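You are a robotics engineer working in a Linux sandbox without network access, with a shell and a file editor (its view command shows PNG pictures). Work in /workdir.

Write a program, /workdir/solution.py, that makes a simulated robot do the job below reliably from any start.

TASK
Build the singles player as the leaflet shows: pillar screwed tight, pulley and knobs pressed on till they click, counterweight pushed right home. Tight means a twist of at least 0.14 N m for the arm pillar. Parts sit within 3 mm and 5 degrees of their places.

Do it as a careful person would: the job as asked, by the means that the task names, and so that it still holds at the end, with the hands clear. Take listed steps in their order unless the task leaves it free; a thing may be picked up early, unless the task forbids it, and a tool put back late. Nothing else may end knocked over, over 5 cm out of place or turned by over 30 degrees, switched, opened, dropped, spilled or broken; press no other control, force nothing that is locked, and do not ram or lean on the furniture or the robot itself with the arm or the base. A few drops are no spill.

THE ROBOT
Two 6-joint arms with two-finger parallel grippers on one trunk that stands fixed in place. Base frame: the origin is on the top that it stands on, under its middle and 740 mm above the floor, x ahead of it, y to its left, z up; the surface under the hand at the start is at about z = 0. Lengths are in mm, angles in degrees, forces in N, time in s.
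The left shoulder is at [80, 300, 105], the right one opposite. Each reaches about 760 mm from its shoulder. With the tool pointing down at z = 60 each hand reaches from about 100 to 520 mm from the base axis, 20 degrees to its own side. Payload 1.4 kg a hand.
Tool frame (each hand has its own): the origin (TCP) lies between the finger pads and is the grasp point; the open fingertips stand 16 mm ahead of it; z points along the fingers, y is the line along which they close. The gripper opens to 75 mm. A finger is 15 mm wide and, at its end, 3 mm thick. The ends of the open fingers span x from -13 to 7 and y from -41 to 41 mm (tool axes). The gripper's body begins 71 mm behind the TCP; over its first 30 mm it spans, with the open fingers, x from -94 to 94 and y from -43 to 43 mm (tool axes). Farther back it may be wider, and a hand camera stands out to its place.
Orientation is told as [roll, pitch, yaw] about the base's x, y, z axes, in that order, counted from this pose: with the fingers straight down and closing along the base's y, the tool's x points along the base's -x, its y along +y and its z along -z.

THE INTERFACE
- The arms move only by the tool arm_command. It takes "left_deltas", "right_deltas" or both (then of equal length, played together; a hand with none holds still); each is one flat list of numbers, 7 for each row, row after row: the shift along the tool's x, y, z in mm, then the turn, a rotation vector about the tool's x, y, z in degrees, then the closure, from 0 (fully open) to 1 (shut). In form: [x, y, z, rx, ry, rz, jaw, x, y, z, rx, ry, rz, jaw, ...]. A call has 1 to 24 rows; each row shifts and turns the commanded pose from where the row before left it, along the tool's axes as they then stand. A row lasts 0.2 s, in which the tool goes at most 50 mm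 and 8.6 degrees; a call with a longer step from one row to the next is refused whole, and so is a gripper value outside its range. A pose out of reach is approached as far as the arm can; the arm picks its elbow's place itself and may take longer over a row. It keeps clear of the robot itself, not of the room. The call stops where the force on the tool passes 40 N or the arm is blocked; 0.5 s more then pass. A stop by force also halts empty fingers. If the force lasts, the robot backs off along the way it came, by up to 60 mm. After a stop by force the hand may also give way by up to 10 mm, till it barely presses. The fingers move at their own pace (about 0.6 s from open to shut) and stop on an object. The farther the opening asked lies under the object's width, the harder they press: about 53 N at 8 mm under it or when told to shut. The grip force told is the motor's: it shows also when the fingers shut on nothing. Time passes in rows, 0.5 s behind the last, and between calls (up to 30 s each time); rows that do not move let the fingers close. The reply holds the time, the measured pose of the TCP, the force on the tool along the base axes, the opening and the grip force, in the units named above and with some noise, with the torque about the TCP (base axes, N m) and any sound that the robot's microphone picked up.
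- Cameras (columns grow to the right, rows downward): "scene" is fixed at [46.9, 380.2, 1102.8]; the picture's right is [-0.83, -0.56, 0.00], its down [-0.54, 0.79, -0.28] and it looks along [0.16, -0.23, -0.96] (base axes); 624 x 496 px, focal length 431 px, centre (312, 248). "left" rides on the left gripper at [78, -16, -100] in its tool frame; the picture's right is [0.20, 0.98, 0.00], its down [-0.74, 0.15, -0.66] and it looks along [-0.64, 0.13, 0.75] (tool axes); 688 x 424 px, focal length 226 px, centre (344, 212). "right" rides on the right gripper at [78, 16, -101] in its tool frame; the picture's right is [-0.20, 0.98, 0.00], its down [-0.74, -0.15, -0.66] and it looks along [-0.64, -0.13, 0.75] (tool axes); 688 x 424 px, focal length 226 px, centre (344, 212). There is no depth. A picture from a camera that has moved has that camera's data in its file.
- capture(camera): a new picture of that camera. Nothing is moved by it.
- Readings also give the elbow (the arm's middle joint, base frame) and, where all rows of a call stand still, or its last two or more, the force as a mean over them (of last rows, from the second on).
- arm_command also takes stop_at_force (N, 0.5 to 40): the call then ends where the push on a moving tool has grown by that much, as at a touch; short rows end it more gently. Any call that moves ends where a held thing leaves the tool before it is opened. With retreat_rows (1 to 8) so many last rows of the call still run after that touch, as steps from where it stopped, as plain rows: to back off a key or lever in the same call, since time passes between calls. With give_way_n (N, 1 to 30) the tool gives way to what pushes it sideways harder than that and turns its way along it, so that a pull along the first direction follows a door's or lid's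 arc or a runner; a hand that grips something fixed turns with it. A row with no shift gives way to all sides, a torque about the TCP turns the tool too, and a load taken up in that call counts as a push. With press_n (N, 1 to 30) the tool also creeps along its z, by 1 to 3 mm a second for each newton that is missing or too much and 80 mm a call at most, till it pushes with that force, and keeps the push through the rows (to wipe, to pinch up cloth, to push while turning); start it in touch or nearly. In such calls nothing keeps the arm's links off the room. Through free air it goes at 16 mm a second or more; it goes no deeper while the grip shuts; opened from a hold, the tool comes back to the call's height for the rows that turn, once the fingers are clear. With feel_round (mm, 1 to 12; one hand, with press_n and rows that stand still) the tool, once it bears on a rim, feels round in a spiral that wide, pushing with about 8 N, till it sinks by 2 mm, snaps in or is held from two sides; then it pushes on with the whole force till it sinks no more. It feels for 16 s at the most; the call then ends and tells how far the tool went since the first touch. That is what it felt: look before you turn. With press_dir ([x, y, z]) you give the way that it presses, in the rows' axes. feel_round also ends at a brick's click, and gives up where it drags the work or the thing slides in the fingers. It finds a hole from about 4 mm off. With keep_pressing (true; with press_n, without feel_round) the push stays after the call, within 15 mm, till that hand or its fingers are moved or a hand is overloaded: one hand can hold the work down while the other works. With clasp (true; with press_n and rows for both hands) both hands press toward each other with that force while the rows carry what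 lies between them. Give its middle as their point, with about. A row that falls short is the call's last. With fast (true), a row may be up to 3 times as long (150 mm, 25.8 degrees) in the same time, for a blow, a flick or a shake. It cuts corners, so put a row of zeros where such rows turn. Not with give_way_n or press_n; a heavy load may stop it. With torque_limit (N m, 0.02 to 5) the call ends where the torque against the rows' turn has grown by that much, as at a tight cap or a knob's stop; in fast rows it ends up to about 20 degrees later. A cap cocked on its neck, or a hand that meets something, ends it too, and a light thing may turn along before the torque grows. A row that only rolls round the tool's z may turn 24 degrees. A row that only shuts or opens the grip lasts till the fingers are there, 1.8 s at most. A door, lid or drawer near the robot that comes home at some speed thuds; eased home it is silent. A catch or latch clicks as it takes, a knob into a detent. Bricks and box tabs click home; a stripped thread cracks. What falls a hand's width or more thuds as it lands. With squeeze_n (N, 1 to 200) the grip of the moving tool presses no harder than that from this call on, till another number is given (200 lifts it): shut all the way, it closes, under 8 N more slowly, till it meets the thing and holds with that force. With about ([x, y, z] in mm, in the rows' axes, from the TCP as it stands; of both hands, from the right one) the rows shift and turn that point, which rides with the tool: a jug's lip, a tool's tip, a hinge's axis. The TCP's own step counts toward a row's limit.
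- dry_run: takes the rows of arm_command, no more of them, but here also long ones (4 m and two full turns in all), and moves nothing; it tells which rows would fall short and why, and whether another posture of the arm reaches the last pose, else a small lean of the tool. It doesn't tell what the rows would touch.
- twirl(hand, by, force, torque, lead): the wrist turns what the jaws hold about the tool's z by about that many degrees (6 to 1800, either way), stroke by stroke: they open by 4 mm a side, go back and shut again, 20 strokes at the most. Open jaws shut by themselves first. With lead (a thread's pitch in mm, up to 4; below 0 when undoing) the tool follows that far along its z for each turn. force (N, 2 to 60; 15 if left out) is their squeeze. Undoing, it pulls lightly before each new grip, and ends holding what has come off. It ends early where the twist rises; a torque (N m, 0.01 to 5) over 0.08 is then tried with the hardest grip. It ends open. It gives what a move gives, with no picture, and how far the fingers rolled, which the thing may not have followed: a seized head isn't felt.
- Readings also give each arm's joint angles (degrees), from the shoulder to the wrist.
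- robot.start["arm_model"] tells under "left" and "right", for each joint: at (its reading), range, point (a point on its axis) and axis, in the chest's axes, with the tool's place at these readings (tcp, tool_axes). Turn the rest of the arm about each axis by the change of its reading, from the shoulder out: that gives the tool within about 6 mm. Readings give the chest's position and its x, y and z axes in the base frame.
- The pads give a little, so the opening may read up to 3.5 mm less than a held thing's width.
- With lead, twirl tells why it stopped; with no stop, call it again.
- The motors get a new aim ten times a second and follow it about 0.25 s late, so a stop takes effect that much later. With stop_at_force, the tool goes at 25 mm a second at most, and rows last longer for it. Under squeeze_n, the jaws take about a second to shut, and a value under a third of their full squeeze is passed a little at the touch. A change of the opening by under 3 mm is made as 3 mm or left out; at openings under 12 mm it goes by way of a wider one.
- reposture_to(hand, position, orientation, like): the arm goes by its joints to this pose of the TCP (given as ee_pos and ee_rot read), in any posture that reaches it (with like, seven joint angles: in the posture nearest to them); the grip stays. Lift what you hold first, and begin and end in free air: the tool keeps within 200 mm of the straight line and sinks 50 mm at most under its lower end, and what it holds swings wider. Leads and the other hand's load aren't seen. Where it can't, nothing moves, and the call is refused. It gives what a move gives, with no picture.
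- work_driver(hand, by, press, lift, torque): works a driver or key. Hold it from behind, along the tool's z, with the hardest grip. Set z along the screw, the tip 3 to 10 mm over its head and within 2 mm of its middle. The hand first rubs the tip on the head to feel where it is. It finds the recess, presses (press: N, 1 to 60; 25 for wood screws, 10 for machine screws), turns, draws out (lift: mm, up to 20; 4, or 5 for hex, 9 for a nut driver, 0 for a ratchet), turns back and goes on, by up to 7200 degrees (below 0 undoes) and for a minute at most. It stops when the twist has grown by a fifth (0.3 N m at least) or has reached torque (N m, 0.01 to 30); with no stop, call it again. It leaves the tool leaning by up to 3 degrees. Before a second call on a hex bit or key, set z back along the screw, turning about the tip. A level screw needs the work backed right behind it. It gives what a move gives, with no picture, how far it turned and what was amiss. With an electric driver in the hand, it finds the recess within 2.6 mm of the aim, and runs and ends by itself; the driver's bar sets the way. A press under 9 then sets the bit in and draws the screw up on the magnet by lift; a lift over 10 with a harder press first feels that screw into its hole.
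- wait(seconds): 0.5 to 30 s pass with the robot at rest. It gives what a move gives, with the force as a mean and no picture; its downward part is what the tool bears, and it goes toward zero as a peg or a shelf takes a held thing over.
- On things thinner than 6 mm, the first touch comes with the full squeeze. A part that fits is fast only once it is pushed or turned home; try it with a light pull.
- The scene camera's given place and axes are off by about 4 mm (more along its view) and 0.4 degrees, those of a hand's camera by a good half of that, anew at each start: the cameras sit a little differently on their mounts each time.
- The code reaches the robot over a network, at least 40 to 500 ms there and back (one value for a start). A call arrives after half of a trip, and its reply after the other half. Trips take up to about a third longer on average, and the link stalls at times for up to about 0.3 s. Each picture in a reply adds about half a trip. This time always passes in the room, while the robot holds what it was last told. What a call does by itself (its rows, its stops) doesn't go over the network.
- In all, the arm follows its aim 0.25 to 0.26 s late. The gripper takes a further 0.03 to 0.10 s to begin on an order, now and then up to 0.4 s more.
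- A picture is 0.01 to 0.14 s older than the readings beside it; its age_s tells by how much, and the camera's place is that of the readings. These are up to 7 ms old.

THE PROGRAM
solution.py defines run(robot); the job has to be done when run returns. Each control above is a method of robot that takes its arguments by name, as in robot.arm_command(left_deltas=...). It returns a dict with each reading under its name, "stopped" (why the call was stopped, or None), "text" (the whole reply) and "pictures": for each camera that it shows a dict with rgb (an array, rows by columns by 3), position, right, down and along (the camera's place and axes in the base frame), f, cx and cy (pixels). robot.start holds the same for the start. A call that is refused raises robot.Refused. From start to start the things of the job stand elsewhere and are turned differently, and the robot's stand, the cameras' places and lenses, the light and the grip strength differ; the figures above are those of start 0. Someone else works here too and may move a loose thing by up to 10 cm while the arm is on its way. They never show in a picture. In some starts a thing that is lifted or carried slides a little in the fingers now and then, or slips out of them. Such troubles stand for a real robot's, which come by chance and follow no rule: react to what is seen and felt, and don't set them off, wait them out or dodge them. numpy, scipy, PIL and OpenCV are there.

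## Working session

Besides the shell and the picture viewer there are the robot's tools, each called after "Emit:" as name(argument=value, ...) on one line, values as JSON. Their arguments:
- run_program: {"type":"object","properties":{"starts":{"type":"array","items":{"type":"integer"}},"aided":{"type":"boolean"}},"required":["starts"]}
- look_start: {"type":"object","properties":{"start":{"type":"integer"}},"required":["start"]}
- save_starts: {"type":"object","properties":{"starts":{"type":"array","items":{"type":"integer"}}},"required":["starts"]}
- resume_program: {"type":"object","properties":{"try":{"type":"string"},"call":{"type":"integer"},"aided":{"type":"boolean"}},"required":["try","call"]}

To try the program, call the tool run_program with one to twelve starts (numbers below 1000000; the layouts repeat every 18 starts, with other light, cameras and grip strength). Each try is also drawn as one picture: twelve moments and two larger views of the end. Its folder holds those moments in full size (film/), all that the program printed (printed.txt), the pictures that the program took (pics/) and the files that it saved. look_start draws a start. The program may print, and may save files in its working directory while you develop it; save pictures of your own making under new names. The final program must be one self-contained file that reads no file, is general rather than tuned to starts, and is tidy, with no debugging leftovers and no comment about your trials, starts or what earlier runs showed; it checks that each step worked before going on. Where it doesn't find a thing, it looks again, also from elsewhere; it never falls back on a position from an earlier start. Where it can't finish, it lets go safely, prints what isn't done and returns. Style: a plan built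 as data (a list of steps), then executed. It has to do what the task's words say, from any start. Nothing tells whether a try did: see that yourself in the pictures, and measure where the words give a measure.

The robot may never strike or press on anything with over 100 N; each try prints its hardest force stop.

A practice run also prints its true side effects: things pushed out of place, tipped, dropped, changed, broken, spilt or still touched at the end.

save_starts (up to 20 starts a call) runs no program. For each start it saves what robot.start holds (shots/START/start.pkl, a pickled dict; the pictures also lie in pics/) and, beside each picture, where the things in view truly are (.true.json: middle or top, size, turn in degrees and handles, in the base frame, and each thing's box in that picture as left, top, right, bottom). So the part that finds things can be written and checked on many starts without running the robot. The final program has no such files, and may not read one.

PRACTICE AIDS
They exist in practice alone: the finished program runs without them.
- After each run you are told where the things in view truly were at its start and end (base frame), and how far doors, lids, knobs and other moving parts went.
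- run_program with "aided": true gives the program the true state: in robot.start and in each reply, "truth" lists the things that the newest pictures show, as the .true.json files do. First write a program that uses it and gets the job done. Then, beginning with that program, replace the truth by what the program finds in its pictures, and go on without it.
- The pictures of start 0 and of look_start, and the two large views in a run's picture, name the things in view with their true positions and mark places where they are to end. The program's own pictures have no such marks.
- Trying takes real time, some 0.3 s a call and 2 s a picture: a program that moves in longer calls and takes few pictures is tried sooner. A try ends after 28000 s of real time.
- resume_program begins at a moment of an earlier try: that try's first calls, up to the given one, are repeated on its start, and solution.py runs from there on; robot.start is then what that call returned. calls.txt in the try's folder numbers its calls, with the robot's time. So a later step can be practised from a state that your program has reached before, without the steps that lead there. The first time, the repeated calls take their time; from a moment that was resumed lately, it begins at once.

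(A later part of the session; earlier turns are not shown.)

View /workdir/dev/p366.png

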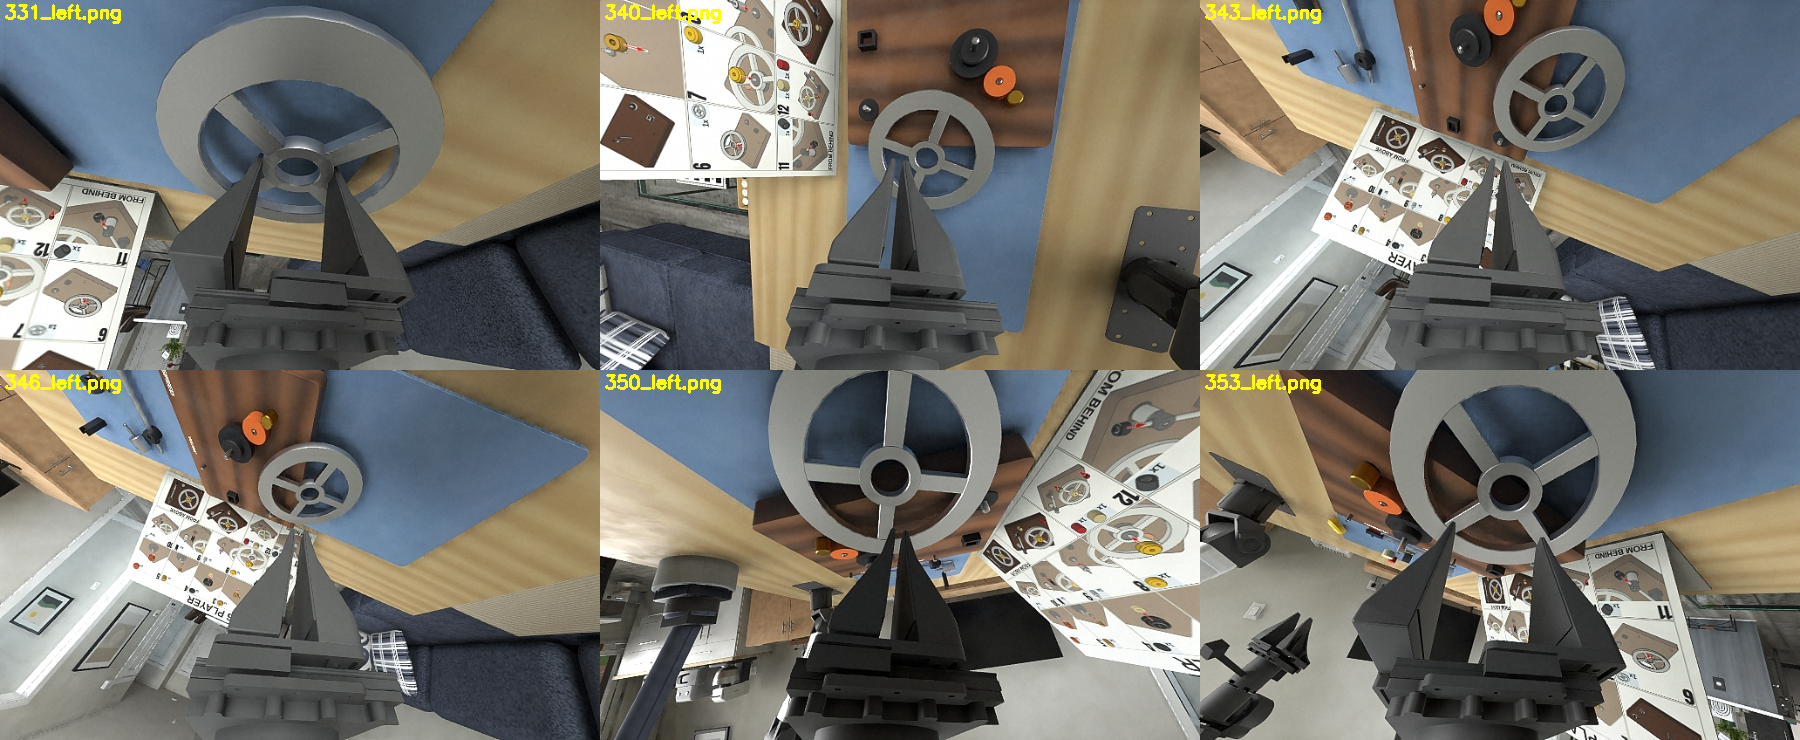

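View /workdir/dev/s360.png

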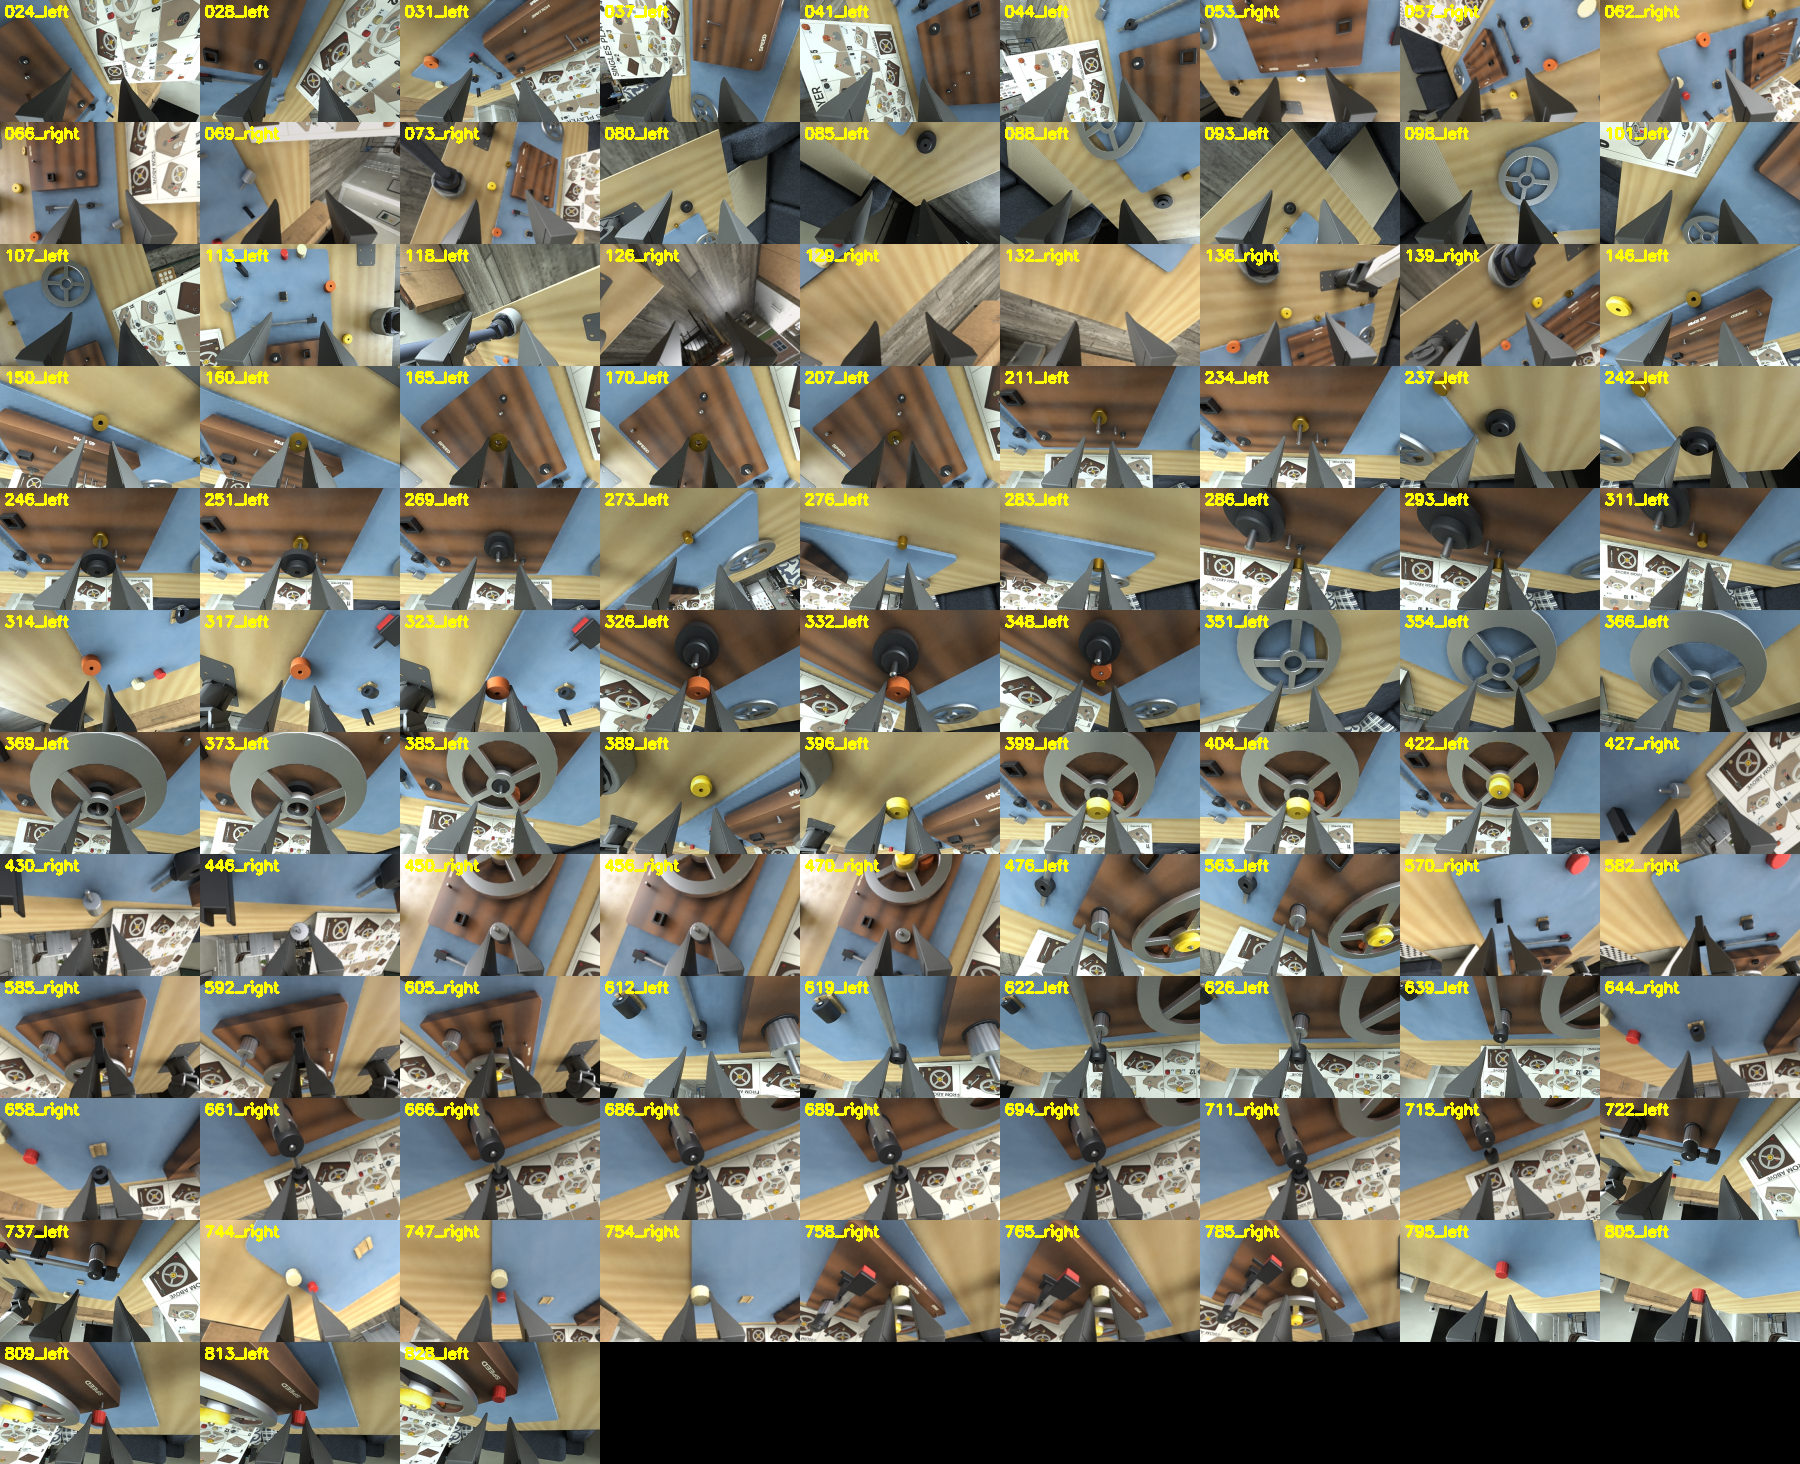

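View /workdir/dev/s376.png

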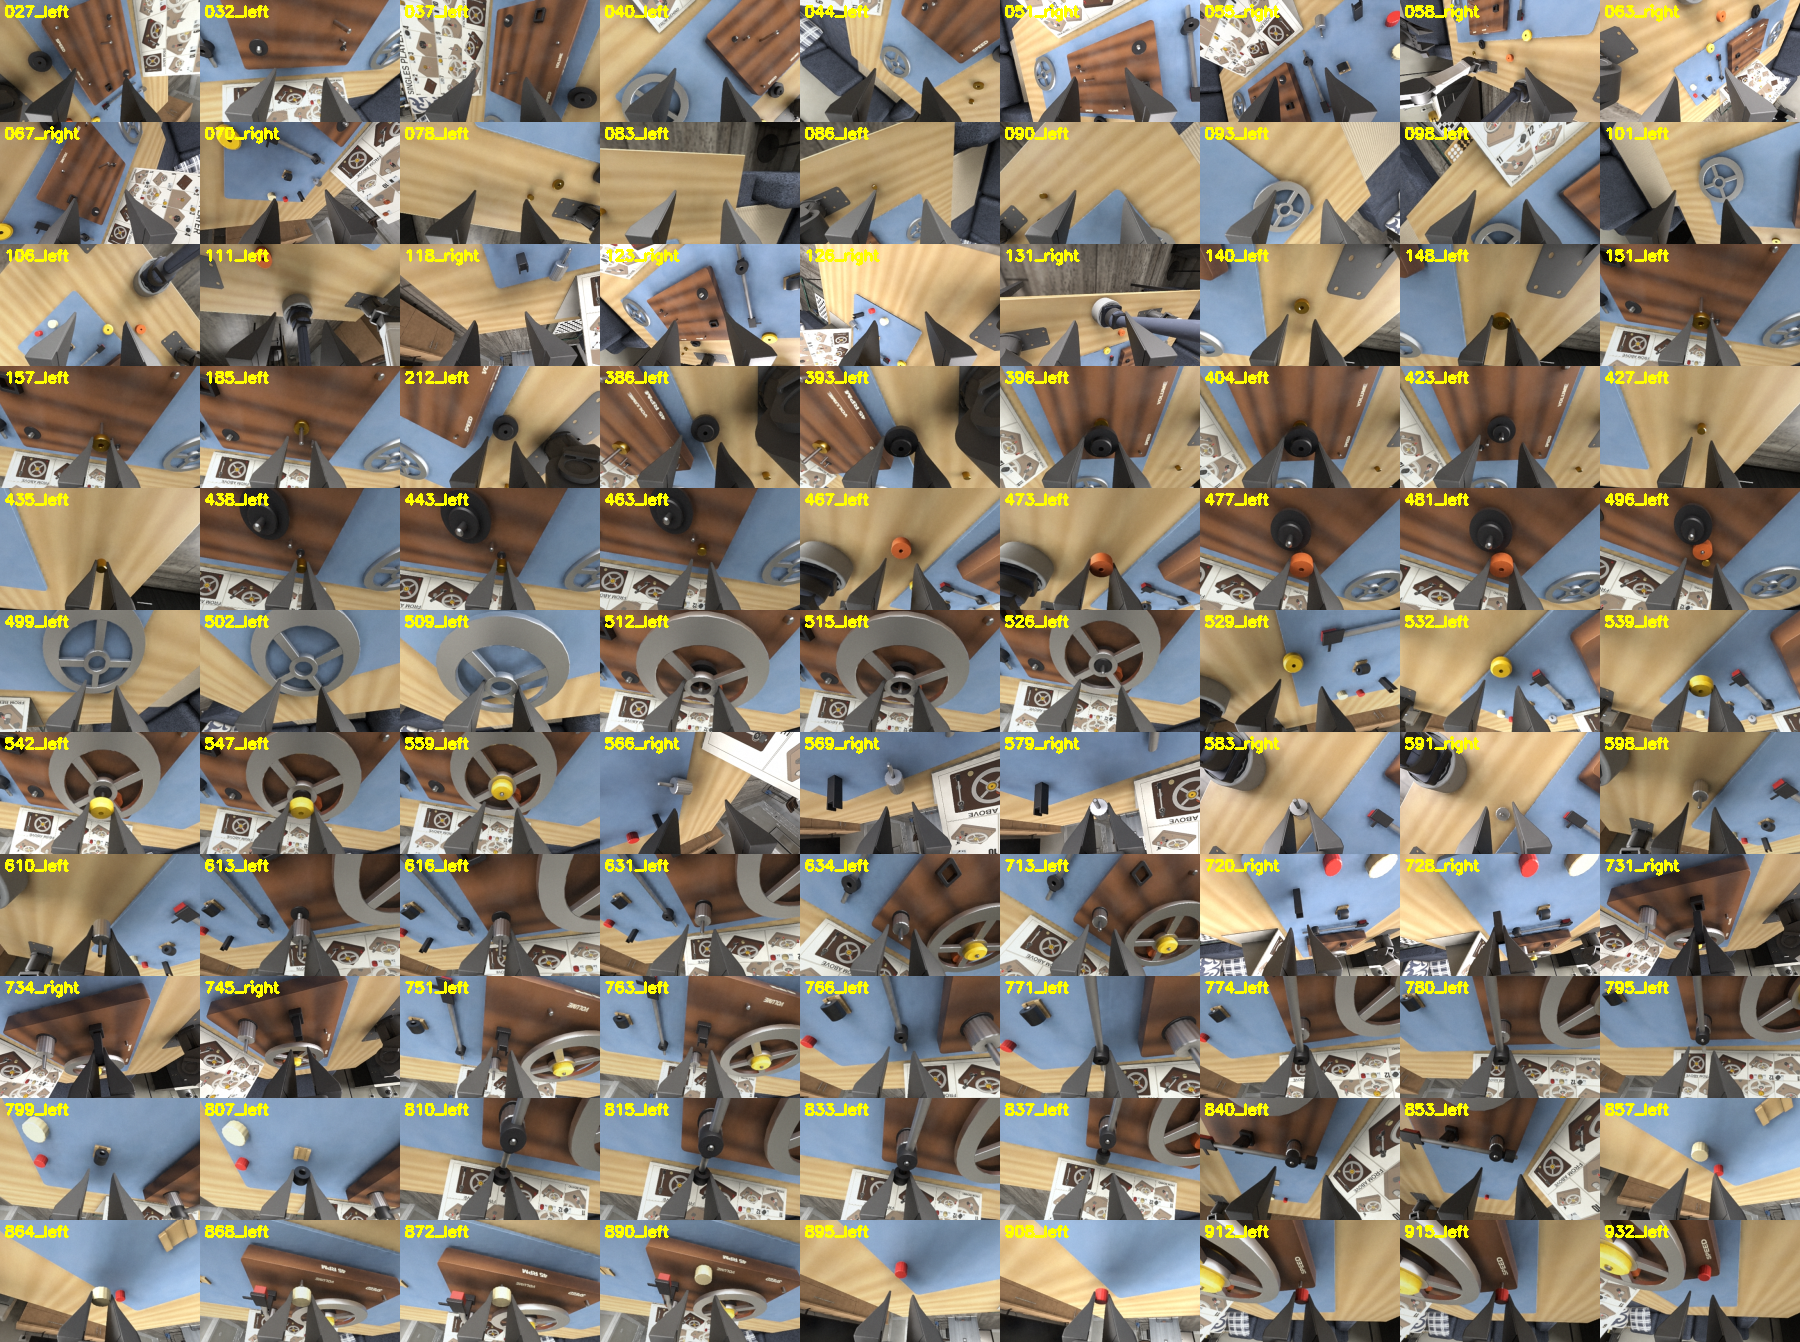

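View /workdir/dev/s377.png

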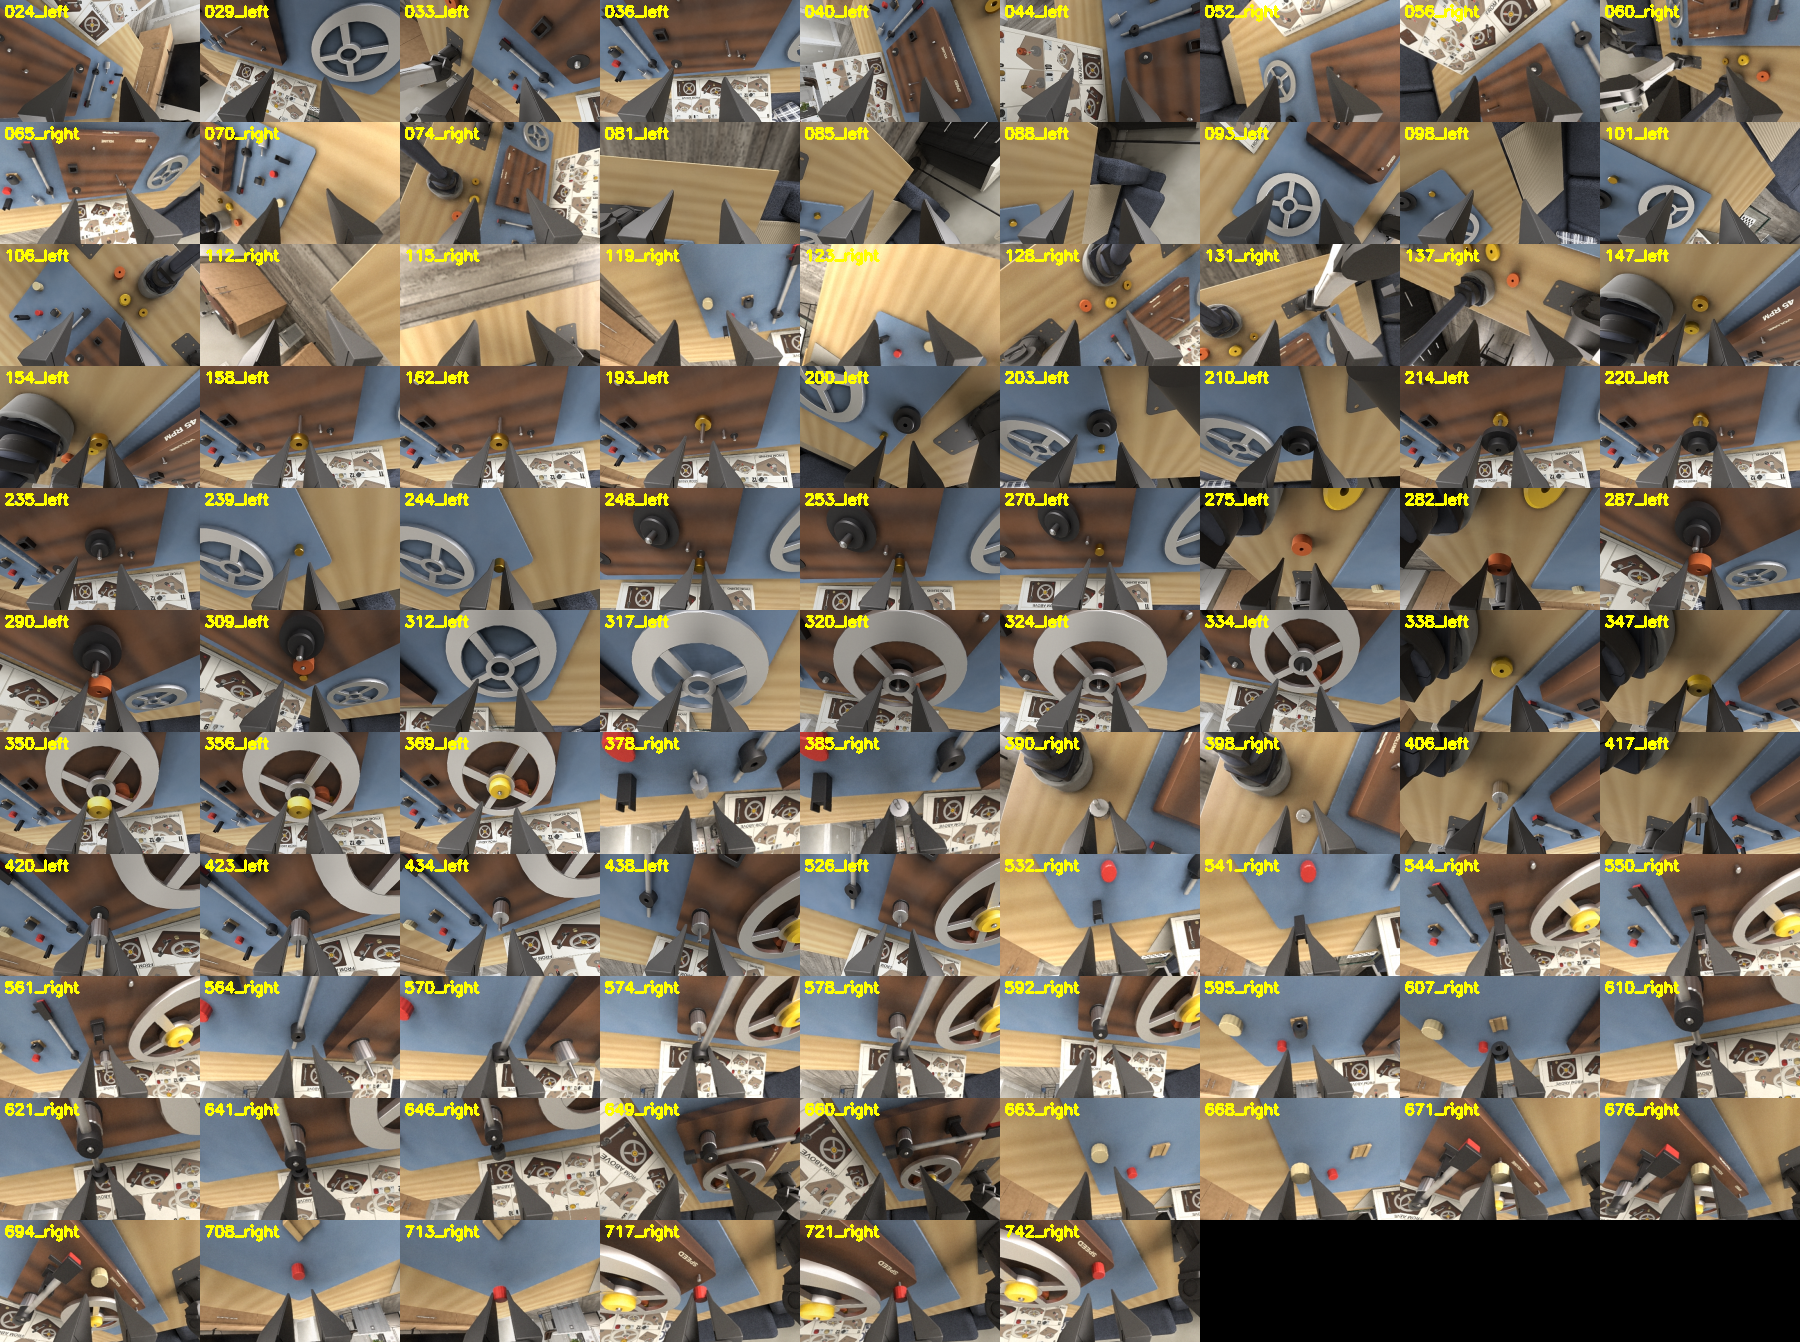

